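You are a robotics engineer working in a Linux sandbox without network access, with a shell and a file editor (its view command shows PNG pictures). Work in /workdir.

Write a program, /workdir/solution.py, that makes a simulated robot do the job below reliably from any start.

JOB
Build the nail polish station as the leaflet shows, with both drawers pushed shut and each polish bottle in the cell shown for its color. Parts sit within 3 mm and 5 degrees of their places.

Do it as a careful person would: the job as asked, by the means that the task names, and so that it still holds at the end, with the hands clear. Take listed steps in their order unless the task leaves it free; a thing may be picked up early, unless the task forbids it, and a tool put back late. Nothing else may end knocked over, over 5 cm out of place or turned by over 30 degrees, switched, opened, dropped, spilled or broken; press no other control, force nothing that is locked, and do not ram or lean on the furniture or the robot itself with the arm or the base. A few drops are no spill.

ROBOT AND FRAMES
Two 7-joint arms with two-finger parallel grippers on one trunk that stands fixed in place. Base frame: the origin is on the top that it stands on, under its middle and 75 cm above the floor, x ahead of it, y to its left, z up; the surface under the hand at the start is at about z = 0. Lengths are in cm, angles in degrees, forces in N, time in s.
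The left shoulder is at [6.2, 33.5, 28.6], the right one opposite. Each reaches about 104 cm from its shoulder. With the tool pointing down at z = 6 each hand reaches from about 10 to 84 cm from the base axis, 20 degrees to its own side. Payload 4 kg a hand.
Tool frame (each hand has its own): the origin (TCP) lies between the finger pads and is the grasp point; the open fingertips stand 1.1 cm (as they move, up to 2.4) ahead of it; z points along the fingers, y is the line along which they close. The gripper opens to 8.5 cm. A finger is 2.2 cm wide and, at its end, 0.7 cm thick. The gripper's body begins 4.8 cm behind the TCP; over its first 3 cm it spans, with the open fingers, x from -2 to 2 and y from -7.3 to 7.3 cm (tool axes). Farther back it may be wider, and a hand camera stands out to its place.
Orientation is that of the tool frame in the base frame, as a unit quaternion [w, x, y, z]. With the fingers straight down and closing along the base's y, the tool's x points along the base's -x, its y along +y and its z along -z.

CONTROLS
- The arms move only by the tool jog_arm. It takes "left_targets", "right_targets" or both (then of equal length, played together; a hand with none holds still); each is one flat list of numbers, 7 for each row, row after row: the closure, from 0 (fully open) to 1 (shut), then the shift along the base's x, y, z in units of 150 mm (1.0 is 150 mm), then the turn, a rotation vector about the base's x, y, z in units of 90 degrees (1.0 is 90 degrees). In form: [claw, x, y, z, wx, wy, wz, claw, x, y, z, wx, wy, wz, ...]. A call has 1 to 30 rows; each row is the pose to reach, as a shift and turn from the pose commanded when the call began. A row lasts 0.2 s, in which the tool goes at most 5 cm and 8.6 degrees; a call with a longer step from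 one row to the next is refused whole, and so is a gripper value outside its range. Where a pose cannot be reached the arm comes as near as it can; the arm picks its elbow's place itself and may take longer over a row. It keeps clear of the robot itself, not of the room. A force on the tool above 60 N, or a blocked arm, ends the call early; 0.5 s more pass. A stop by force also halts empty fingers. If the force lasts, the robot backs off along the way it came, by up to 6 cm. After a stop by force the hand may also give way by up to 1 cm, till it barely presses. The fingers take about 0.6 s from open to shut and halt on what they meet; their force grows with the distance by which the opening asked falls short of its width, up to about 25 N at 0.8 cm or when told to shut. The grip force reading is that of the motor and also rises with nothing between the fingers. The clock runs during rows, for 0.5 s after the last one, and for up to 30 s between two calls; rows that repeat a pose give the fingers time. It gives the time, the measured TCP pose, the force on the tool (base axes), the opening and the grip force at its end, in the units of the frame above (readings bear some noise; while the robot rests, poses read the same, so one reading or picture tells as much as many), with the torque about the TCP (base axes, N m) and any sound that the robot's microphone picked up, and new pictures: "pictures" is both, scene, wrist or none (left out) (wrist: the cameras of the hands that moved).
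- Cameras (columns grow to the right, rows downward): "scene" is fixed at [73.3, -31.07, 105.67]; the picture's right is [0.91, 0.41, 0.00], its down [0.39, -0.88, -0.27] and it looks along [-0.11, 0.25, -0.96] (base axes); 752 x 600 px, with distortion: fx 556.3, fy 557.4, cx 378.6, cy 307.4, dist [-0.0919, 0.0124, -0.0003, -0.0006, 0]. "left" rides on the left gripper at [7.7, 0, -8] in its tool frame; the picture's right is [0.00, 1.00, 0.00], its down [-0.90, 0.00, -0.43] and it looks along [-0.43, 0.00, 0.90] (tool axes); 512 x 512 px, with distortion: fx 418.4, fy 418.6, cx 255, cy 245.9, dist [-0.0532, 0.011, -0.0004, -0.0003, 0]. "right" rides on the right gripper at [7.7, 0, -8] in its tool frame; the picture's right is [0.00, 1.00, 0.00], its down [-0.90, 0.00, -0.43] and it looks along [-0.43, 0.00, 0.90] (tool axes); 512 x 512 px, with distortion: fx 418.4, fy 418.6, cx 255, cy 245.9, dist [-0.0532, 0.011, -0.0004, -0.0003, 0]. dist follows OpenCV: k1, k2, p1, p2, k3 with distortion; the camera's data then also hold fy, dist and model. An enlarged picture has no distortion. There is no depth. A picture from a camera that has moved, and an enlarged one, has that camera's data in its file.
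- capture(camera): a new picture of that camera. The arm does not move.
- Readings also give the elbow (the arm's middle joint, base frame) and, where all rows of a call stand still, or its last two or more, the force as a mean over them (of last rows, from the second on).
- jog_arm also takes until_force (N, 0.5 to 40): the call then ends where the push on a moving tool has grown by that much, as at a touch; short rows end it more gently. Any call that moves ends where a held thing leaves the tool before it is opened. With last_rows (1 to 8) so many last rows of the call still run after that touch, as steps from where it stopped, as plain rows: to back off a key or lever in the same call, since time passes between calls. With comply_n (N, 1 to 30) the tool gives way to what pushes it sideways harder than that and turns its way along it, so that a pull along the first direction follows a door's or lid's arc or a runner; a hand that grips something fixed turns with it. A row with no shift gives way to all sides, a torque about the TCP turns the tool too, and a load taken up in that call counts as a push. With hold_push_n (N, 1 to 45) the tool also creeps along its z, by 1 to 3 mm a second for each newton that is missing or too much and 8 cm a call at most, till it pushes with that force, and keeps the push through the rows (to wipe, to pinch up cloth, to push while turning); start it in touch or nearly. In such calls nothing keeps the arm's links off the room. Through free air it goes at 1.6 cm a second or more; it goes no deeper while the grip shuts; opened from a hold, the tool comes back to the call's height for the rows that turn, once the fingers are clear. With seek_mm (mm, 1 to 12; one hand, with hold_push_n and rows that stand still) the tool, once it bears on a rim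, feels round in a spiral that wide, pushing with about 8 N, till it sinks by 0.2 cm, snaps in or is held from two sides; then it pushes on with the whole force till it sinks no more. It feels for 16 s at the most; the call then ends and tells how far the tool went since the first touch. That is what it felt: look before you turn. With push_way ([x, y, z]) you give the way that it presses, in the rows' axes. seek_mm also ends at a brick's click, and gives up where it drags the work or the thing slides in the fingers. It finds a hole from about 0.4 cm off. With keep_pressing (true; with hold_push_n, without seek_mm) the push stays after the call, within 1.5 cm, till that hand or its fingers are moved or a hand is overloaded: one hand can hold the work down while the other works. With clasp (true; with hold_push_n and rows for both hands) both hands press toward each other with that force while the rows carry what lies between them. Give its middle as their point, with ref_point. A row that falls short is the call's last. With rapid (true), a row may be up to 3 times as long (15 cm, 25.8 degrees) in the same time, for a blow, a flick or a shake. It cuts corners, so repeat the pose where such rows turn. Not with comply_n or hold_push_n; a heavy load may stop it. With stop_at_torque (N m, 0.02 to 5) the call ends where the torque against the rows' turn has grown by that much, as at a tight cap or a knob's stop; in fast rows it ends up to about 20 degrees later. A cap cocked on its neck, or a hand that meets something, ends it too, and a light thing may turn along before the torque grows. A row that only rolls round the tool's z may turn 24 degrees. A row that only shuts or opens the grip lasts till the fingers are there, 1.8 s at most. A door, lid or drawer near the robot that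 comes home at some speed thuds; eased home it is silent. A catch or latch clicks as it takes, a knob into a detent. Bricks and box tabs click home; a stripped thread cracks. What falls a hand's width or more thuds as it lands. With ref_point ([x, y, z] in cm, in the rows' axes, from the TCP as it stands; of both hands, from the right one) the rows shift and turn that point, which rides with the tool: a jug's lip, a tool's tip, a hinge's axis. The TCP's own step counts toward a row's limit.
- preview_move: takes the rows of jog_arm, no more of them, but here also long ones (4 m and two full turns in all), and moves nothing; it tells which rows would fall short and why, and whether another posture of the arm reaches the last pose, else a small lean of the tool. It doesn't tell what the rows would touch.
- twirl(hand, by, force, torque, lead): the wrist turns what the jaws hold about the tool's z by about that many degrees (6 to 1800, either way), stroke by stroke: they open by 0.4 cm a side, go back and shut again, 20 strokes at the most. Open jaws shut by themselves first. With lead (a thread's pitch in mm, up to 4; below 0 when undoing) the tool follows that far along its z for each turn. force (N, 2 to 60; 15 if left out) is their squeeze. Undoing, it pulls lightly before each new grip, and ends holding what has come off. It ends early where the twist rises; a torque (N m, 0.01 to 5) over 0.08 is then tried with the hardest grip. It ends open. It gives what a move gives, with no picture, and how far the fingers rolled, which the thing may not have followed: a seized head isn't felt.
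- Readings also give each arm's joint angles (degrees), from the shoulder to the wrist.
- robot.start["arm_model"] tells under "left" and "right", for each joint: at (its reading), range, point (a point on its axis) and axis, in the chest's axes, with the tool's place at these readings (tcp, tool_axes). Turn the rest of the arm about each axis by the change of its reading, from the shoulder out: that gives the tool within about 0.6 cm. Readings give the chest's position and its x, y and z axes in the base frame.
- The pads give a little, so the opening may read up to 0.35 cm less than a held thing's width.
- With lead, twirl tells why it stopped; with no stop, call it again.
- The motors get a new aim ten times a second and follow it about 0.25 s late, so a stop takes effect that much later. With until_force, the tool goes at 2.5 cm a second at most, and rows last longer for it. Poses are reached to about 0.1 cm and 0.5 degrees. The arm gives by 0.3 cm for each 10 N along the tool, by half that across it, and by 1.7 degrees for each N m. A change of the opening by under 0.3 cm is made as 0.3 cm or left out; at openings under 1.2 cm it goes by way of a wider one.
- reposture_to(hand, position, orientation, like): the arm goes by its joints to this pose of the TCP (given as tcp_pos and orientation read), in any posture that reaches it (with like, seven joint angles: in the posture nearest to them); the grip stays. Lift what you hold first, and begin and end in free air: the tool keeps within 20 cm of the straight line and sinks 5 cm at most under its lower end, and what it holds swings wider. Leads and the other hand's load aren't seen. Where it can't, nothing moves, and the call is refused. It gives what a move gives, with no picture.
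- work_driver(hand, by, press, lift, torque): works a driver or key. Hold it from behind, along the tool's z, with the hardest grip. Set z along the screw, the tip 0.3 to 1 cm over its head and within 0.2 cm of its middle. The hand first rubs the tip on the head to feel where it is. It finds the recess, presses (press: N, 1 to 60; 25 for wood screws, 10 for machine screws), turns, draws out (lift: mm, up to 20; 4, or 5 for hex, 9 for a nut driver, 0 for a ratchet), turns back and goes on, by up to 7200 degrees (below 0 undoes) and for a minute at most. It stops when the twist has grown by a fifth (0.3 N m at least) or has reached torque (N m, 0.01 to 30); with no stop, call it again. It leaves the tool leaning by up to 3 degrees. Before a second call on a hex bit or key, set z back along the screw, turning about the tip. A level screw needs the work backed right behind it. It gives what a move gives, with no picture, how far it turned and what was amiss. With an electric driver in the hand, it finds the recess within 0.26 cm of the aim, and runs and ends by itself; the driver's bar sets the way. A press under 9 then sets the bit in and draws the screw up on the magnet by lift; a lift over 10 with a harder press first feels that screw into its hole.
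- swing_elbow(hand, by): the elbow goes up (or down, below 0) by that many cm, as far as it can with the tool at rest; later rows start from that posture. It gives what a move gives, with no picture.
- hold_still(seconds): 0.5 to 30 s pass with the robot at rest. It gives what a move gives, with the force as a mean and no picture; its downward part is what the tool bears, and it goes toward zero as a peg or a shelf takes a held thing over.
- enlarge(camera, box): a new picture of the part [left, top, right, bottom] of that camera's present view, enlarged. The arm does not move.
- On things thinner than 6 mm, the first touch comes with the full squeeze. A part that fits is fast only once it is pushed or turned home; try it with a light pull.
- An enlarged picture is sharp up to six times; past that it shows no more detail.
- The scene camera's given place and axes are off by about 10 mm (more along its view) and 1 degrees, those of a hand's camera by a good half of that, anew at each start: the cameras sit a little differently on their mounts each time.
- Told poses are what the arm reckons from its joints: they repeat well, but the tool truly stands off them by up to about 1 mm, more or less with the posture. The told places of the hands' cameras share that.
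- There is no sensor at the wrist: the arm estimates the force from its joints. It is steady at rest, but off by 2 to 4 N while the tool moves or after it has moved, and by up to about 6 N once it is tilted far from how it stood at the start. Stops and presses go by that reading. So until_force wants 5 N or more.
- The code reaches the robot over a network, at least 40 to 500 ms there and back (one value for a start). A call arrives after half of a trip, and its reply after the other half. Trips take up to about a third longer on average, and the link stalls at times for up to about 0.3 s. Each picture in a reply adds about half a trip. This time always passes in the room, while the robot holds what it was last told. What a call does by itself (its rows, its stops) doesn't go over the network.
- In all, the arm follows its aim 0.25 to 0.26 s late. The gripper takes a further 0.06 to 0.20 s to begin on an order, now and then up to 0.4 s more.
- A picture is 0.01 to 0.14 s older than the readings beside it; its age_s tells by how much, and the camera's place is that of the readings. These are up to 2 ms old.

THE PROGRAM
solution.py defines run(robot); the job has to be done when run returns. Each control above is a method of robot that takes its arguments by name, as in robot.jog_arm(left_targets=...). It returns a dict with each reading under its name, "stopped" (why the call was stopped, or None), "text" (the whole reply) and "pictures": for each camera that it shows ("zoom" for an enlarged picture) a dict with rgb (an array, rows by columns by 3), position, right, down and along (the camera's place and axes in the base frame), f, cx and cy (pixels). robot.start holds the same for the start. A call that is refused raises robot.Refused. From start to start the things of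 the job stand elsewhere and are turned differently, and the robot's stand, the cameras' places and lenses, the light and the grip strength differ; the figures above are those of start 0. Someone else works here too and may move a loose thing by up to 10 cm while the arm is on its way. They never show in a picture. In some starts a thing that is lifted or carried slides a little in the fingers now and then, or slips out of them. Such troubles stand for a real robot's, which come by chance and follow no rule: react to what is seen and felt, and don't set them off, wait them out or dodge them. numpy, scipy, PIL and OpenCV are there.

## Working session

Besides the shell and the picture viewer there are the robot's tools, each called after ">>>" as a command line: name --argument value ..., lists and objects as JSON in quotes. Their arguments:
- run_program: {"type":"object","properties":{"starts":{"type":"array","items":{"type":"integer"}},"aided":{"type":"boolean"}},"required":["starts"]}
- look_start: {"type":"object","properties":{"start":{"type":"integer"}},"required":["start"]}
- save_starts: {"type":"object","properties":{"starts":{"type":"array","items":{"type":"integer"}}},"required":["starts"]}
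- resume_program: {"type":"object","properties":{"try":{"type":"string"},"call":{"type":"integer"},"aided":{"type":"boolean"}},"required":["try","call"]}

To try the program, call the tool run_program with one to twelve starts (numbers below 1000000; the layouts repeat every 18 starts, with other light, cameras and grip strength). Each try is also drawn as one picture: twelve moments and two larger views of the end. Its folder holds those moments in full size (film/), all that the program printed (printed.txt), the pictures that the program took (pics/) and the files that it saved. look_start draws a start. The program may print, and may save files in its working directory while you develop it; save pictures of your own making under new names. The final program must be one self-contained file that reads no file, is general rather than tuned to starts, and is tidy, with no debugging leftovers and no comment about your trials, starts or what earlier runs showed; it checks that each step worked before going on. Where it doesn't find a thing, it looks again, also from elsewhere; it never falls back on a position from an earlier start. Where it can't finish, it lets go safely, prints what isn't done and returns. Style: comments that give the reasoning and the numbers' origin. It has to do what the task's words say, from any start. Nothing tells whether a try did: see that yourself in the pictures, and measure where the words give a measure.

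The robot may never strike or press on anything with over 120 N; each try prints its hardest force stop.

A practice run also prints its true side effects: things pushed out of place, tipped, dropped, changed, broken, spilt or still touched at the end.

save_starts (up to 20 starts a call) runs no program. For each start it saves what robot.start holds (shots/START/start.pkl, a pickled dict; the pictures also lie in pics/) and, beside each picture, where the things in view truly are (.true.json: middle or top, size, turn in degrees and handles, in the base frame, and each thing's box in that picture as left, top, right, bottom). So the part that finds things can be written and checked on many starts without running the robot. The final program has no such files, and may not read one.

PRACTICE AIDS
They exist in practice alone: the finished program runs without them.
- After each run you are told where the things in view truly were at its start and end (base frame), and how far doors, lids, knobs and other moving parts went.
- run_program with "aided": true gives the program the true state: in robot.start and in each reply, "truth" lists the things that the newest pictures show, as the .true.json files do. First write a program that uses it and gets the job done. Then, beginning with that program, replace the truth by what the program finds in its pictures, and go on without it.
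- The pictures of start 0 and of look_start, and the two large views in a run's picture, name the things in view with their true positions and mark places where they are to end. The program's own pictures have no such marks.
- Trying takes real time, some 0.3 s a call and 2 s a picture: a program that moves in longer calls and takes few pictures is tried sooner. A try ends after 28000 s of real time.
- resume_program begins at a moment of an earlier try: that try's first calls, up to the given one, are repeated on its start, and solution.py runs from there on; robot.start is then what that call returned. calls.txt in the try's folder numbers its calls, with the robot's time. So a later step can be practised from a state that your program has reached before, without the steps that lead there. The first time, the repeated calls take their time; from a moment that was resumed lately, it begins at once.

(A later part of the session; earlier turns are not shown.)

```bash
cd /workdir && cat src/k_mend.py src/l_build.py
```

```text
# --------------------------------------------------------------------------
# Sorting things out after a mishap, or when something is in the way.
# --------------------------------------------------------------------------

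class Mender(Handler):
    """Gets things back into a state from which the next step can be done."""

    def recover(self, afresh):
        """Get the hands clear, and find out anew where things are. afresh: also put down what they hold."""
        for hand in self.hands:
            if hand.held:
                hand.set_gap(0)
                if hand.gap < 0.15:     # the thinnest part reads 0.4
                    hand.held.pose = hand.tool @ hand.in_hand
                    hand.held.lose()
                    hand.held = None
            if hand.tool[2, 3] < 20:
                hand.line(raised(hand.tool, 8), 1.0)
        for hand in self.hands:
            if hand.held and (afresh or abs(hand.gap - hand.grip.width) > 0.6):
                self.lay_down(hand)
        for thing in [self.base] + [thing for thing in self.things if thing.lost]:
            self.locate(thing)

    def make_room(self, thing, ways):
        """Find a way round a thing that no single grip takes along the ways."""
        loose, hand = [other for other in self.loose() if other is not thing], self.hand_with(thing)
        plan = not hand and lean_of(thing.pose) < 30 and self.plan(thing, ways, loose)
        if not plan and thing.shape not in (TRAY, DRAWER):
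            if self.plan_handover(thing, ways):
                return self.hand_over(thing, ways)
            plan = not hand and self.plan_handover(thing, ways, loose)
        if plan:        # it would work but for some loose thing
            self.put_aside(self.most_in_way(thing, ways[0], [plan.pick, plan.place])[1])
        elif hand:
            self.lay_down(hand)
            self.locate(thing)
        elif thing.shape not in PLATES or any(self.holds(thing, self.standing(thing))):
            self.put_aside(thing)
        elif not (self.use_another(thing) or self.stand_up(thing) or self.shove(thing)):
            thing.lose()
            raise Trouble(f'the fingers cannot get at the {thing.name}')

    def most_in_way(self, thing, poses, bodies):
        """The loose thing that leaves the least room to a thing at these poses and to the arm: that room, and it."""
        swept = np.concatenate([apply(pose, box_points(thing.shape.boxes, 0.8)) for pose in poses])
        rooms = [(min(box_distance(swept, other.pose, other.shape.boxes).min(), *(body.from_things([other]) for body in bodies)), other)
                 for other in self.loose() if other is not thing]
        return min(rooms, key=lambda entry: entry[0], default=(np.inf, None))

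    def put_aside(self, thing):
        """Move a thing to a free spot."""
        if thing.shape is BOTTLE and lean_of(thing.pose) > 45:
            rests = [np.eye(4)] + [lying(-1.6, 0, 0, 0) @ turn('z', roll) for roll in (0, 180)]
        elif thing.shape in PLATES:
            rests = [shift(0, 0, thing.shape.size[1] / 2 + 0.3) @ turn('x', roll) @ shift(*-thing.shape.middle) for roll in (90, -90)]
        else:
            rests = [np.eye(4)]
        self.set_down(thing, [spot @ turn('z', spin) @ rest for spot in self.free_spots(thing)
                              for spin in range(0, 360, 30) for rest in rests])

    def use_another(self, plate):
        """Let a plate of the same kind from the rack take a fallen one's turn, which leaves more room round it."""
        for other in self.rack.riders:
            if other.shape is plate.shape and not plate.holder and any(self.holds(other, self.standing(other))):
                i, j = self.plates.index(plate), self.plates.index(other)
                self.plates[i], self.plates[j] = other, plate
                return True
        return False

    def stand_up(self, plate):
        """Tip a leaning plate back onto its foot, with an open finger under its raised edge. False if that can't be."""
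        length, thickness, _ = plate.shape.size
        face = plate.pose[:3, 1] * np.sign(plate.pose[2, 1])
        frame = shift(*plate.middle[:2]) @ turn('z', np.degrees(np.arctan2(face[1], face[0])))      # x points to the foot
        corners = apply(inverse(frame), plate.corners)
        (x, _, z), foot = corners[np.argsort(corners[:, 0])[:2]].mean(axis=0), corners[:, 0].max() - thickness
        if z < corners[:, 2].min() + 1.2:
            return False
        # The pad leans back like a plough, so the edge rides up it. It rises over what the plate rests on.
        stages = [shift(x - 0.7, 0, z + 7), shift(x - 0.7, 0, z - 0.6), shift(x + 0.1, 0, z - 0.25), shift(x + 1.1, 0, z + 0.5),
                  shift(foot, 0, z + 0.5)]
        ploughs = [(backed(shift(0, y) @ turn('y', -lean) @ shift(FULL_GAP / 2) @ turn('z', flip) @ DOWN, fingertip(FULL_GAP)),
                    abs(y) / 5 + (30 - lean) / 8)
                   for y in (0, 0.6 - length / 2, length / 2 - 0.6) for lean in (30, 20, 10) for flip in (-90, 90)]
        runs = np.array([[frame @ stage @ plough for stage in stages] for plough, _ in ploughs])
        others = [other for other in self.standing(plate) if other.shape not in (SHORT_DIVIDER, LONG_DIVIDER)]
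        found = self.best_run(runs, FULL_GAP, others, np.array([cost for _, cost in ploughs]))
        TRACE('stand', plate, [], found and found[1])  # DEV
        if not found:
            return False
        hand, (above, *poses) = found[0], runs[found[1]]
        hand.set_gap(FULL_GAP)
        self.travel(hand, above)
        seen = plate.pose
        self.refit(hand, plate)     # the hand's own camera tells best where its fingers have to go
        for pose in poses:
            stopped = hand.line(shift(*(plate.pose - seen)[:3] @ np.r_[plate.shape.middle, 1]) @ pose, 0.5, until_force=TOUCH)
            TRACE('plough', plate, [self.picture(hand)], stopped and stopped[:20], hand.reading('wrist_force'))  # DEV
            if stopped:
                break
        hand.nudge(HOVER * UP - frame[:3, 0], 0.8)
        self.locate(plate)
        return True

    def shove(self, plate):
        """Slide a fallen plate out from between its neighbours, to where it can be pinched. False if that can't be."""
        start, others = plate.pose, self.standing(plate, *self.loose())
        outline = apply(start, box_points(plate.shape.boxes, 0.8))

        def rooms(step):
            return np.array([box_distance(outline + step, other.pose, other.shape.boxes).min() for other in others])

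        pushes = [backed(turn('y', lean) @ turn('z', spin) @ DOWN, fingertip(0)) for lean in (0, -15) for spin in range(0, 360, 90)]
        for distance, quarter in itertools.product((3, 4, 5, 7, 10), range(4)):
            frame = shift(*plate.middle[:2], self.floor_at(*plate.middle[:2])) @ turn('z', yaw_of(start) + 90 * quarter)
            rear, step = apply(inverse(frame), outline)[:, 0].min(), distance * frame[:3, 0]
            # It may rub along what it leans on, but must not run into anything.
            if any(np.any(rooms(share * step) < np.minimum(rooms(0) - 0.3, 0.2)) for share in (0.25, 0.5, 0.75, 1)):
                continue
            plate.pose = shift(*step) @ start
            hold = self.within_table(plate.middle) > 1.5 and next(self.holds(plate, others), None)
            plate.pose = start
            stages = [shift(rear - 1.8, 0, 8), shift(rear - 1.8, 0, 0.5), shift(rear - 0.9 + distance, 0, 0.5)]
            runs = np.array([[frame @ stage @ push for stage in stages] for push in pushes])
            if found := hold and self.best_run(runs, 0.0, others):
                break
        else:
            return False
        hand, (above, behind, end) = found[0], runs[found[1]]
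        room, other = self.most_in_way(plate, between(start, shift(*step) @ start, 2), [found[2], hold[-1]])
        TRACE('shove', plate, [], hand.name, distance, quarter, found[1], room)  # DEV
        if room < 0.3:
            self.put_aside(other)
            return self.shove(plate)
        hand.set_gap(0)
        self.travel(hand, above)
        hand.line(behind, 1.0, until_force=TOUCH)
        # The plate may be only 4 mm thick, so the fingertips feel for the ground and go just over it.
        hand.nudge((0, 0, -0.9), 0.1, until_force=TOUCH)
        hand.nudge((0, 0, 0.15))
        hand.nudge(end[:3, 3] - behind[:3, 3], 0.5, until_force=TOUCH)
        hand.nudge(HOVER * UP - frame[:3, 0], 1.5)
        plate.pose = shift(*step) @ start
        self.locate(plate)
        return True


# --------------------------------------------------------------------------
# The leaflet's steps.
# --------------------------------------------------------------------------

SLOT_FLOOR = 0.8
# The middle panel goes in first: the base can be dragged by it.
PANEL_SEATS = {side: shift(*SHORT_SLOTS[k], SLOT_FLOOR) @ turn('z', 90)
               for side, k in (('middle', 1), ('left', 0), ('right', 2))}
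TRAY_SEAT = shift(0, 0.6, 5.8)
DRAWER_SEATS = [shift(x, 0.26, BASE_TOP) for x in (-4.4, 4.4)]
CELLS = {colour: shift(x, y, WELL_FLOOR)
         for y, row in ((1.1, ('teal', 'blue', 'purple', 'pink')), (-3.1, ('red', 'orange', 'yellow', 'green')))
         for colour, x in zip(row, (-6.35, -2.1, 2.1, 6.35))}
MIRROR_SEAT = shift(0, MIRROR_SLOT_Y, 1.5)


def drawn_out(seat, by):
    """A drawer drawn out, its front raised so that its back edge rides on the base and clears the tray."""
    return seat @ shift(0, 5 - by, 0) @ turn('x', -1.5) @ shift(0, -5, 0)


def is_shut(drawer):
    return any(drawer.seat is seat for seat in DRAWER_SEATS)


def drawer_way(seat):
    """From over the tray's height down to the opening, and in till the hand nears the tray."""
    return np.array([[raised(drawn_out(seat, 11.3), 9.5), drawn_out(seat, 11.3), drawn_out(seat, 5.7)]])


class Builder(Mender):
    """Does the leaflet's steps in their order."""

    def __init__(self, robot):
        super().__init__(robot)
        self.dragged = self.cleared = self.inspected = False

    def steps(self):
        """For each step: what it is, whether it is done, and the function that does it."""
        def put(what, part, anchor, seat, depth, clear):
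            return what, part.holder is anchor, functools.partial(self.insert, part, anchor, seat, depth, clear)

        yield 'finding the parts', self.surveyed, self.survey
        if not self.surveyed:
            return
        base, tray, plates = self.base, self.tray, self.plates
        in_base, in_well = BASE_TOP - SLOT_FLOOR, TRAY_TOP - WELL_FLOOR
        # The last figure lifts each part over all that is in the station by then.
        for (side, seat), panel in zip(PANEL_SEATS.items(), plates):
            yield put(f'the {side} panel', panel, base, seat, in_base, 6.5)
            if side == 'middle':
                yield 'room for the drawers', self.dragged, functools.partial(self.drag_base, panel)
                yield 'room round the base', self.cleared, self.clear_round_base
        yield put('the long panel', plates[3], base, shift(0, LONG_SLOT_Y, SLOT_FLOOR), in_base, 6.5)
        yield put('the tray', tray, base, TRAY_SEAT, 0.4, 4.5)
        for count, which in enumerate(('first', 'second')):
            yield f'the {which} drawer', sum(map(is_shut, self.drawers)) > count, self.next_drawer
        yield put('the long divider', plates[4], tray, shift(0, GROOVE_Y, WELL_FLOOR), in_well, 6.5)
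        for side, divider, x in zip(('left', 'middle', 'right'), plates[5:], GROOVES_X):
            yield put(f'the {side} divider', divider, tray, shift(x, GROOVE_Y, WELL_FLOOR) @ turn('z', 90), in_well, 6.5)
        for colour, cell in CELLS.items():
            yield put(f'the {colour} bottle', self.bottles[colour], tray, cell, in_well, 8.5)
        yield put('the mirror', plates[8], tray, MIRROR_SEAT, TRAY_TOP - MIRROR_SEAT[2, 3], 8.0)
        yield 'the last look', self.inspected, self.inspect

    def undone(self):
        return [(what, step) for what, done, step in self.steps() if not done]

    def build(self):
        """Always do the first step that isn't done, till all are or one has failed too often."""
        mishap, mishaps, streak = None, collections.Counter(), 0
        while self.undone():
            what, step = self.undone()[0]
            if mishaps[what] == (10 if self.surveyed else 3):
                return
            try:
                if isinstance(mishap, NoGrip):
                    self.make_room(mishap.thing, mishap.ways)
                elif mishap and self.surveyed:
                    self.recover(afresh=streak % 3 == 0)
                step()
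                mishap, streak = None, 0
                checkpoint(self, what)  # DEV
            except Trouble as trouble:
                print(f'{what}: {trouble}')
                TRACE('trouble', None, [self.picture()], str(trouble), things=self.things[-1:])  # DEV
                checkpoint(self, 'trouble')  # DEV
                mishap, streak = trouble, streak + 1 if any(hand.held for hand in self.hands) else 0
                mishaps[what] += 1

    def inspect(self):
        self.inspected = True

    def finish(self):
        """Leave nothing in the fingers, and the hands clear."""
        for hand in self.hands:
            try:
                if hand.held:
                    self.lay_down(hand)
                self.park(hand)
            except Trouble as trouble:
                print(trouble)

    def clear_round_base(self):
        """Move away the bottles that the finished station would shield from the hands."""
        fixed = [thing for thing in self.things if thing.shape in (RACK, MAT, LEAFLET, BASKET, MIRROR)]
        for bottle in self.bottles.values():
            if (box_distance(bottle.middle, self.base.pose, BASE.boxes) < 12
                    and not any(self.holds(bottle, fixed + [Thing('station', STATION, self.base.pose)]))):
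                self.put_aside(bottle)
        self.cleared = True

    def drag_base(self, panel):
        """If something stands where the drawers have to go in, drag the base by a panel to where nothing does."""
        def meets(pose, boxes, thing, margin):
            points = apply(thing.pose, box_points(thing.shape.boxes, 2))
            return box_distance(points, pose, boxes).min() < margin

        start, near = self.base.pose, [thing for thing in self.standing(self.base, panel)
                                       if np.linalg.norm(thing.middle - self.base.middle) < thing.radius + 35]
        stay = [thing for thing in near if thing not in self.plates[:4] and thing.shape not in (TRAY, DRAWER)]
        options = []
        for move in moves(x=(12, 2), y=(12, 2), rz=(30, 10)):
            distance, angle = apart(np.eye(4), move)
            # The pads are too narrow to turn the base on the spot, but it turns readily while it slides.
            if angle <= 3 * distance:
                options.append((distance + angle / 5, start @ move))
        least, way = np.inf, None
        for effort, pose in sorted(options, key=lambda option: option[0]):
            if effort >= least:
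                break
            # Moving a bottle away counts as much as a short drag.
            cost = effort + sum(3 if thing.shape is BOTTLE else np.inf for thing in stay if meets(pose, LANES, thing, 0.2))
            if cost < least and effort < 1:
                least = cost
            elif cost < least and self.within_table(pose[:3, 3]) > 8:
                poses = between(start, pose, 2)
                if (not any(meets(step, BASE.boxes, thing, 1.0) for step in poses[1:] for thing in near)
                        and self.plan_drag(panel, poses @ panel.seat)):
                    least, way = cost, poses @ panel.seat
        TRACE('drag', panel, [], least)  # DEV
        if way is None:
            self.dragged = True
            return
        seat = panel.seat
        plan = self.grasp(panel, None, way, self.plan_drag)
        self.watch(plan, panel, way)
        stopped = plan.hand.line(way[-1] @ plan.grip.tool, 0.6, until_force=25)     # it slides at 10 to 20 N
        TRACE('dragged', panel, [], to_vector(inverse(way[0]) @ way[-1]), plan.hand.reading('wrist_force'), stopped)  # DEV
        self.let_go(plan.hand, plan.grip.opening)
        self.base.pose = levelled(panel.pose @ inverse(seat), 0)
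        self.verify(plan.hand, panel, self.base, seat)
        if stopped:
            raise Trouble('the base met something as it was dragged')
        self.dragged = True

    def plan_drag(self, panel, way):
        """The best Plan to take a panel where it stands, and lead it along the way. None if there is none."""
        # Held right down at the base, the panel isn't levered out of its slot.
        grips = plate_grips(panel.shape, (0, -1.5, 1.5), 3.7)
        if apart(panel.pose, way[0])[0] > 1:
            raise Trouble('the base has moved')
        tools = np.array([[backed(way[0] @ grip.tool, HOVER), *(way @ grip.tool), backed(way[-1] @ grip.tool, RETREAT)]
                          for grip in grips])
        found = self.best_run(tools, grips[0].opening, self.standing(panel), np.array([grip.cost for grip in grips]))
        return found and Plan(found[0], grips[found[1]], panel.pose, 0, found[2], found[2], 0.0)

    def next_drawer(self):
        """Put in whichever drawer is easiest, into whichever opening is free, and push it shut."""
        seated = [drawer for drawer in self.drawers if drawer.holder]
        if all(map(is_shut, seated)):
            seats = [seat for seat in DRAWER_SEATS if all(drawer.seat[0, 3] * seat[0, 3] < 0 for drawer in seated)]
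            drawers = [drawer for drawer in self.drawers if self.hand_with(drawer)] or \
                      [drawer for drawer in self.drawers if not drawer.holder]

            def cost(pair):
                plan = self.plan(pair[0], self.base.pose @ drawer_way(pair[1]))
                return plan.cost if plan else np.inf
            self.slide_in(*min(itertools.product(drawers, seats), key=cost))
        self.push_shut(next(drawer for drawer in self.drawers if drawer.holder and not is_shut(drawer)))

    def slide_in(self, drawer, seat):
        """Set a drawer into its opening, far enough for it to rest there."""
        plan, way = self.bring(drawer, self.base, drawer_way(seat))
        hand, (_, before, within) = plan.hand, way
        self.carry(hand, raised(self.base.pose @ before, 0.5))
        for attempt, aside in enumerate((0, 0, 0.15, -0.15, 0.3, -0.3)):      # the opening leaves 0.1 a side
            self.measure(hand, self.base, [self.third_view(plan, self.base, way)] if attempt == 1 else [])
            # Aimed a hair low, its back edge is sure to lie on the base.
            aim, out = shift(aside, 0, -0.08), None
            self.carry(hand, self.base.pose @ aim @ before)
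            try:
                out = self.feel_in(hand, seat, aim @ drawn_out(seat, 8.3))      # 1.3 cm in between the panels
                if out > -8.9:
                    out = self.feel_in(hand, seat, aim @ within)
            finally:
                if out is None or out < -7:     # it must not stay half under the tray
                    self.carry(hand, raised(self.base.pose @ before, 0.3), 0.5)
            if out >= -7:
                self.let_go(hand, hand.grip.opening)
                return drawer.sit_in(self.base, seat @ shift(0, out))
        raise Trouble('the drawer does not go in')

    def feel_in(self, hand, seat, goal):
        """Slide the held drawer toward a pose in the base, till it meets something. Returns its y from the seat."""
        way = inverse(self.base.pose) @ hand.tool @ hand.in_hand
        stopped = hand.nudge(self.base.pose[:3, 1] * (goal[1, 3] - way[1, 3]), 0.3, until_force=TOUCH)
        self.measure(hand, self.base)
        TRACE('enter', hand.held, [], to_vector(inverse(self.base.pose @ goal) @ hand.held.pose), hand.reading('wrist_force'), stopped)  # DEV
        return (inverse(self.base.pose @ seat) @ hand.held.pose)[1, 3]

    def push_shut(self, drawer):
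        """Push on a drawer's knob with the edge of the shut fingers."""
        seat = min(DRAWER_SEATS, key=lambda seat: apart(seat, drawer.seat)[0])
        out = (inverse(seat) @ drawer.seat)[1, 3]
        # The hand is wider than the fingers, so it leans out to keep off the tray.
        pushes = [backed(shift(0, -6.5, 1.5) @ turn('z', -90) @ turn('y', lean) @ shift(1.1) @ turn('z', flip) @ DOWN,
                         fingertip(0)) for lean in (10, 20, 30) for flip in (0, 180)]
        stages = [shift(0, out - 1.2, 7), shift(0, out - 1.2), shift(0, 0.35)]
        runs = np.array([[seat @ stage @ push for stage in stages] for push in pushes])
        found = self.best_run(self.base.pose @ runs, 0.0, self.standing(drawer))
        if not found:
            raise Trouble('no hand can get at the knob of the drawer')
        hand, index, _ = found
        above, behind, shut = runs[index]
        hand.set_gap(0)
        self.travel(hand, self.base.pose @ above)
        self.move(hand, self.base.pose @ behind, 1.5)
        # Aimed well past shut, the push ends by touch. Much more force than that would shove the station.
        stopped = hand.line(self.base.pose @ shift(0, 0.5) @ shut, 0.5, until_force=TOUCH)
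        reached = hand.tool @ inverse(pushes[index])    # the drawer is at least this far in
        TRACE('pushed', drawer, [], to_vector(inverse(self.base.pose @ shut) @ hand.tool), hand.reading('wrist_force'), stopped)  # DEV
        self.move(hand, self.base.pose @ seat @ shift(0, -3, 3) @ pushes[index], 1.5)
        hand.set_gap(FULL_GAP)
        drawer.seat = seat.copy()
        views = self.both_views(hand, [self.base])
        self.fit_anchor(views, self.base)
        # Measured against the station as it stands now, since a drawer that jams takes the station along.
        out = (inverse(self.base.pose @ seat) @ reached)[1, 3]
        TRACE('shut', drawer, views, out, brass(views[0], self.base.pose @ seat), things=[self.base])  # DEV
        if out < -0.45 or brass(views[0], self.base.pose @ seat) < 0.2:
            drawer.seat = seat @ shift(0, min(out, 0) - 1)
            raise Trouble('the drawer is not shut yet')
        drawer.seat = seat


def run(robot):
    builder = Builder(robot)
    JOB.append(builder)  # DEV
    builder.build()
    builder.finish()
    if undone := builder.undone():
        print('Not done:', ', '.join(what for what, _ in undone))
```

```bash
cd /workdir && cat src/a_geom.py src/b_shapes.py
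```

```text
import collections
import functools
import itertools

import cv2
import numpy as np
from scipy.optimize import least_squares
from scipy.spatial.distance import cdist
from scipy.spatial.transform import Rotation

# --------------------------------------------------------------------------
# Poses. All are 4 x 4 matrices; lengths are in cm and angles in degrees.
# --------------------------------------------------------------------------

UP = np.array([0.0, 0.0, 1.0])


def shift(x=0.0, y=0.0, z=0.0):
    pose = np.eye(4)
    pose[:3, 3] = x, y, z
    return pose


def turn(axis, degrees):
    """A turn about the axis 'x', 'y' or 'z'."""
    i = 'xyz'.index(axis)
    j, k = (i + 1) % 3, (i + 2) % 3
    pose = np.eye(4)
    pose[j, j] = pose[k, k] = np.cos(np.radians(degrees))
    pose[k, j] = np.sin(np.radians(degrees))
    pose[j, k] = -pose[k, j]
    return pose


def make_pose(position, axes):
    pose = shift(*position)
    pose[:3, :3] = Rotation.from_matrix(axes).as_matrix()   # squares up rounded axes
    return pose


def inverse(pose):
    back = np.eye(4)
    back[:3, :3] = pose[:3, :3].T
    back[:3, 3] = -pose[:3, :3].T @ pose[:3, 3]
    return back


def apply(pose, points):
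    return np.asarray(points, float) @ pose[:3, :3].T + pose[:3, 3]


def from_vector(six):
    """The pose for a shift and a rotation vector in degrees."""
    pose = shift(*six[:3])
    pose[:3, :3] = Rotation.from_rotvec(six[3:], degrees=True).as_matrix()
    return pose


def to_vector(pose):
    return np.r_[pose[:3, 3], Rotation.from_matrix(pose[:3, :3]).as_rotvec(degrees=True)]


def step_between(start, end):
    """The shift and the turn from one pose to another, in the base's axes."""
    spin = Rotation.from_matrix(end[:3, :3] @ start[:3, :3].T).as_rotvec(degrees=True)
    return np.r_[end[:3, 3] - start[:3, 3], spin]


def stepped(pose, six):
    """The pose after a shift and a turn about its own origin, in the base's axes."""
    moved = from_vector(six)
    moved[:3, :3] = moved[:3, :3] @ pose[:3, :3]
    moved[:3, 3] += pose[:3, 3]
    return moved


def raised(pose, by):
    return shift(0, 0, by) @ pose


def backed(tool, by):
    """The tool's pose drawn back along its fingers."""
    return tool @ shift(0, 0, -by)


def levelled(pose, height):
    return shift(*pose[:2, 3], height) @ turn('z', yaw_of(pose))


def between(start, end, spacing):
    """Poses along the straight way from one pose to another, both included."""
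    six = step_between(start, end)
    count = int(max(np.linalg.norm(six[:3]), np.linalg.norm(six[3:]) / 4) / spacing) + 2
    return np.array([stepped(start, share * six) for share in np.linspace(0, 1, count)])


def apart(a, b):
    """Distance and angle between two poses."""
    six = step_between(a, b)
    return np.linalg.norm(six[:3]), np.linalg.norm(six[3:])


def yaw_of(pose):
    return np.degrees(np.arctan2(pose[1, 0], pose[0, 0]))


def lean_of(pose):
    """How far the pose's z axis is from upright."""
    return np.degrees(np.arccos(np.clip(pose[2, 2], -1.0, 1.0)))


def box_about(middle, half, count=2):
    """The corners of a cube, or a finer grid of points in it."""
    return np.add(middle, list(itertools.product(np.linspace(-half, half, count), repeat=3)))


NOWHERE = shift(0, 0, -1000)    # the pose of a thing that hasn't been found


def TRACE(*a): pass  # DEV
def FUMBLE(*a): pass  # DEV
def unit(vectors):
    vectors = np.asarray(vectors, float)
    return vectors / np.maximum(np.linalg.norm(vectors, axis=-1, keepdims=True), 1e-9)


# --------------------------------------------------------------------------
# The kit's shapes, measured in close pictures. A part's x runs along its length,
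# y to its back and z up, from the middle of its underside.
# --------------------------------------------------------------------------

class Shape:
    """Solid boxes (to hide things and to keep clear of) and the straight edges that show."""

    def __init__(self, boxes, spacing=0.25):
        self.boxes = np.array(boxes, float).reshape(-1, 3, 2).transpose(0, 2, 1)   # low, high corner
        self.screens = self.boxes
        self.spacing = spacing
        self.points, self.along, self.outward = (np.zeros((0, 3)) for _ in range(3))
        self.polarity = np.zeros(0)
        self.names = []  # DEV

    @property
    def size(self):
        return np.ptp(self.boxes.reshape(-1, 3), axis=0)

    @property
    def middle(self):
        return self.boxes[:, 0].min(axis=0) + self.size / 2

    def edge(self, start, end, outward, polarity=0, trim=0.08):
        """polarity 1: the picture is darker on the edge's outward side; 0.5: mostly so; 0: either way."""
        start, end = np.array(start, float), np.array(end, float)
        length = np.linalg.norm(end - start)
        count = max(3, int(length / self.spacing))
        share = np.linspace(trim, length - trim, count)[:, None] / length
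        self.points = np.r_[self.points, start + share * (end - start)]
        self.along = np.r_[self.along, np.tile(unit(end - start), (count, 1))]
        self.outward = np.r_[self.outward, np.tile(outward, (count, 1))]
        self.polarity = np.r_[self.polarity, np.full(count, polarity)]
        self.names += [(tuple(start.round(3).tolist()), tuple(end.round(3).tolist()))] * count  # DEV

    def rim(self, xs, ys, z, hole=False, polarity=0, trim=0.1):
        """A level rectangle: the outline of a face, or of a hole in one."""
        for side in (0, 1):
            sign = (2 * side - 1) * (-1 if hole else 1)
            self.edge((xs[0], ys[side], z), (xs[1], ys[side], z), (0, sign, 0), polarity, trim)
            self.edge((xs[side], ys[0], z), (xs[side], ys[1], z), (sign, 0, 0), polarity, trim)

    def uprights(self, xs, ys, zs):
        for (i, x), (j, y) in itertools.product(enumerate(xs), enumerate(ys)):
            self.edge((x, y, zs[0]), (x, y, zs[1]), (2 * i - 1, 2 * j - 1, 0))

    def groove(self, mouth, inward):
        """The outline of a divider's groove, 0.5 wide and 0.3 deep, in the top of a wall."""
        mouth, inward = np.array(mouth), np.array(inward)
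        across = 0.25 * np.cross(UP, inward)
        self.edge(mouth + 0.3 * inward - across, mouth + 0.3 * inward + across, -inward, 1)
        for side in (-across, across):
            self.edge(mouth + side, mouth + side + 0.3 * inward, -unit(side), 1)

    def outline(self, view, to_camera):
        """The points that the shape itself doesn't hide, their normals in the picture, polarity."""
        eye = inverse(to_camera)[:3, 3]
        keep = ~hidden(self.points, eye, np.eye(4), self.screens, -0.01)
        points = self.points[keep]

        def image_of(vectors):
            return (view.pixels(apply(to_camera, points + 0.01 * vectors[keep]))
                    - view.pixels(apply(to_camera, points)))

        tangent = unit(image_of(self.along))
        normals = np.stack([-tangent[:, 1], tangent[:, 0]], axis=1)
        normals *= np.where(np.sum(normals * image_of(self.outward), axis=1) < 0, -1, 1)[:, None]
        return points, normals, self.polarity[keep]


def around(middle, width):
    return middle - width / 2, middle + width / 2


BASE_TOP = 1.8
SHORT_SLOTS = [(x, 0.15) for x in (-8.8, 0.0, 8.8)]
LONG_SLOT_Y = 5.56


def base_shape():
    shape = Shape([[around(0, 20), around(0, 13.7), (0, BASE_TOP)]])
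    shape.rim(around(0, 20), around(0, 13.7), BASE_TOP, polarity=0.5, trim=0.8)   # round corners
    for x, y in SHORT_SLOTS:
        shape.rim(around(x, 0.7), around(y, 9.0), BASE_TOP, hole=True, polarity=1)
    shape.rim(around(0, 17.1), around(LONG_SLOT_Y, 0.7), BASE_TOP, hole=True, polarity=1)
    return shape


TRAY_TOP = 4.0
WELL_FLOOR = 1.0
WELL_X, WELL_Y = (-8.3, 8.3), (-5.0, 3.0)
GROOVES_X = (-4.25, 0.0, 4.25)
GROOVE_Y = -1.0
MIRROR_SLOT_Y = 4.6


def tray_shape():
    xs, ys, zs = around(0, 19.4), around(0, 11.7), (0, TRAY_TOP)
    shape = Shape([[xs, ys, (0, WELL_FLOOR)], [xs, (ys[0], WELL_Y[0]), zs], [xs, (WELL_Y[1], ys[1]), zs],
                   [(xs[0], WELL_X[0]), ys, zs], [(WELL_X[1], xs[1]), ys, zs]])
    shape.rim(xs, ys, TRAY_TOP, trim=0.5)
    shape.rim(xs, ys, 0.0, trim=0.5)
    shape.rim(WELL_X, WELL_Y, TRAY_TOP, hole=True, polarity=1)
    shape.rim(around(0, 12.1), around(MIRROR_SLOT_Y, 0.55), TRAY_TOP, hole=True, polarity=1)
    for side in (0, 1):
        shape.groove((WELL_X[side], GROOVE_Y, TRAY_TOP), (2 * side - 1, 0, 0))
        for x in GROOVES_X:
            shape.groove((x, WELL_Y[side], TRAY_TOP), (0, 2 * side - 1, 0))
    return shape


def drawer_shape():
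    xs, ys, zs, wall = around(0, 8.0), around(0, 10.0), (0, 3.8), 0.4
    inner_x, inner_y = around(0, 8.0 - 2 * wall), around(0, 10.0 - 2 * wall)
    shape = Shape([[xs, ys, (0, wall)], [xs, (ys[0], inner_y[0]), zs], [xs, (inner_y[1], ys[1]), zs],
                   [(xs[0], inner_x[0]), ys, zs], [(inner_x[1], xs[1]), ys, zs],
                   [around(0, 1.4), (-6.4, -5.0), around(1.9, 1.4)]])
    shape.rim(xs, ys, zs[1], polarity=1, trim=0.2)
    shape.rim(inner_x, inner_y, zs[1], hole=True, polarity=1)
    shape.rim(xs, ys, 0.12, trim=0.2)       # rounded off, so the shadow begins a little way up
    ring = np.array([(np.cos(angle), 0, np.sin(angle)) for angle in np.radians(np.arange(0, 361, 45))])
    for a, b in zip(ring, ring[1:]):
        shape.edge((0, -6.35, 1.9) + 0.76 * a, (0, -6.35, 1.9) + 0.76 * b, unit(a + b))
    shape.screens = shape.boxes[:-1]        # the knob's box would hide the knob's own rim
    return shape


def plate_shape(length, thickness, height, notches=(), notched_top=True):
    """A flat part on edge. Notches are 0.45 wide and go half way through its height."""
    xs, ys = around(0, length), around(0, thickness)
    shape = Shape([[xs, ys, (0, height)]])
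    notched, whole = (height, 0.0) if notched_top else (0.0, height)
    shape.rim(xs, ys, whole)
    shape.uprights(xs, ys, (0, height))
    ends = [xs[0], *itertools.chain(*(around(x, 0.45) for x in notches)), xs[1]]
    for piece in zip(ends[::2], ends[1::2]):
        shape.rim(piece, ys, notched)
    for x in notches:
        shape.uprights(around(x, 0.45), ys, sorted((height / 2, notched)))
    return shape


SHORT_PANEL = plate_shape(8.9, 0.6, 5.4)
LONG_PANEL = plate_shape(17.0, 0.6, 5.4)
LONG_DIVIDER = plate_shape(17.1, 0.4, 3.0, GROOVES_X)
SHORT_DIVIDER = plate_shape(8.5, 0.4, 3.0, (0.0,), notched_top=False)
MIRROR = plate_shape(12.0, 0.5, 11.0)
PLATES = (SHORT_PANEL, LONG_PANEL, LONG_DIVIDER, SHORT_DIVIDER, MIRROR)


def slab_shape(length, width, height):
    shape = Shape([[around(0, length), around(0, width), (0, height)]], spacing=0.5)
    shape.rim(around(0, length), around(0, width), height, polarity=-1, trim=0.8)
    return shape


RACK = slab_shape(25.0, 31.0, 1.2)
MAT = slab_shape(25.0, 33.0, 0.8)

# The rack holds each flat part in a slot of its own: name, shape, pose in the rack.
RACKED = ([('short panel', SHORT_PANEL, shift(x, -2.8, 0.4) @ turn('z', 90)) for x in (6, -2, -10)]
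          + [('long panel', LONG_PANEL, shift(0, 5.5, 0.4)), ('long divider', LONG_DIVIDER, shift(0, 9.5, 0.4))]
          + [('short divider', SHORT_DIVIDER, shift(x, -2.8, 0.4) @ turn('z', 90)) for x in (10, 2, -6)]
          + [('mirror', MIRROR, shift(0, 13.5, 0.4))])


def leaflet_shape():
    """A sheet of 42.3 x 29 that leans back at 56 degrees, with the room behind it for its stand."""
    foot, head = np.array([0, 0, 1.0]), np.array([0, 16.2, 25.0])
    shape = Shape([[around(0, 42.3), (head[1] * k / 12, 18), (0, 3 + 2 * k)] for k in range(12)], spacing=0.7)
    half = np.array([21.15, 0, 0])
    shape.edge(foot - half, foot + half, (0, -1, 0), 1)
    shape.edge(head - half, head + half, (0, 1, 0), 1)
    for side in (-half, half):
        shape.edge(foot + side, head + side, unit(side), 1)
    shape.screens = shape.boxes[:0]     # the boxes enclose the sheet, yet don't hide it
    return shape


LEAFLET = leaflet_shape()
BASKET = Shape([[around(0, 28), around(0, 35), (0, 12)]])     # with 3 cm to spare all round


class BottleShape(Shape):
    """A body of revolution. Its outline is that of two convex pieces: the flask and the cap."""

    PROFILES = ([(1.55, 0.0), (1.7, 0.2), (1.7, 3.2), (0.8, 4.05)], [(0.78, 4.05), (0.65, 7.2)])

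    def __init__(self):
        super().__init__([[around(0, 3.4), around(0, 2.0), (0, 3.5)], [around(0, 2.0), around(0, 3.4), (0, 3.5)],
                          [around(0, 2.8), around(0, 2.8), (0, 3.5)], [around(0, 1.5), around(0, 1.5), (0, 7.2)]])
        angles = np.radians(np.arange(0, 360, 10))
        self.pieces = [np.array([(r * np.cos(a), r * np.sin(a), z) for r, z in profile for a in angles])
                       for profile in self.PROFILES]

    def hulls(self, view, to_camera):
        """For each piece, the corners of its outline in the bottle's frame and in the picture."""
        found = []
        for piece in self.pieces:
            pixels = view.pixels(apply(to_camera, piece)).astype(np.float32)
            order = cv2.convexHull(pixels, returnPoints=False).ravel()
            found.append((piece[order], pixels[order]))
        return found

    def outline(self, view, to_camera):
        hulls = self.hulls(view, to_camera)
        points, normals = [], []
        for (corners, pixels), (_, other) in zip(hulls, hulls[::-1]):
            for i in range(len(corners)):
                count = int(np.linalg.norm(corners[i] - corners[i - 1]) / self.spacing) + 1
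                dx, dy = unit(pixels[i] - pixels[i - 1])
                for share in (np.arange(count) + 0.5) / count:
                    pixel = pixels[i - 1] + share * (pixels[i] - pixels[i - 1])
                    if cv2.pointPolygonTest(other, (float(pixel[0]), float(pixel[1])), False) < 0:
                        points.append(corners[i - 1] + share * (corners[i] - corners[i - 1]))
                        normals.append((dy, -dx))
        return np.reshape(points, (-1, 3)), np.reshape(normals, (-1, 2)), np.zeros(len(points))


BASE, TRAY, DRAWER, BOTTLE = base_shape(), tray_shape(), drawer_shape(), BottleShape()
```

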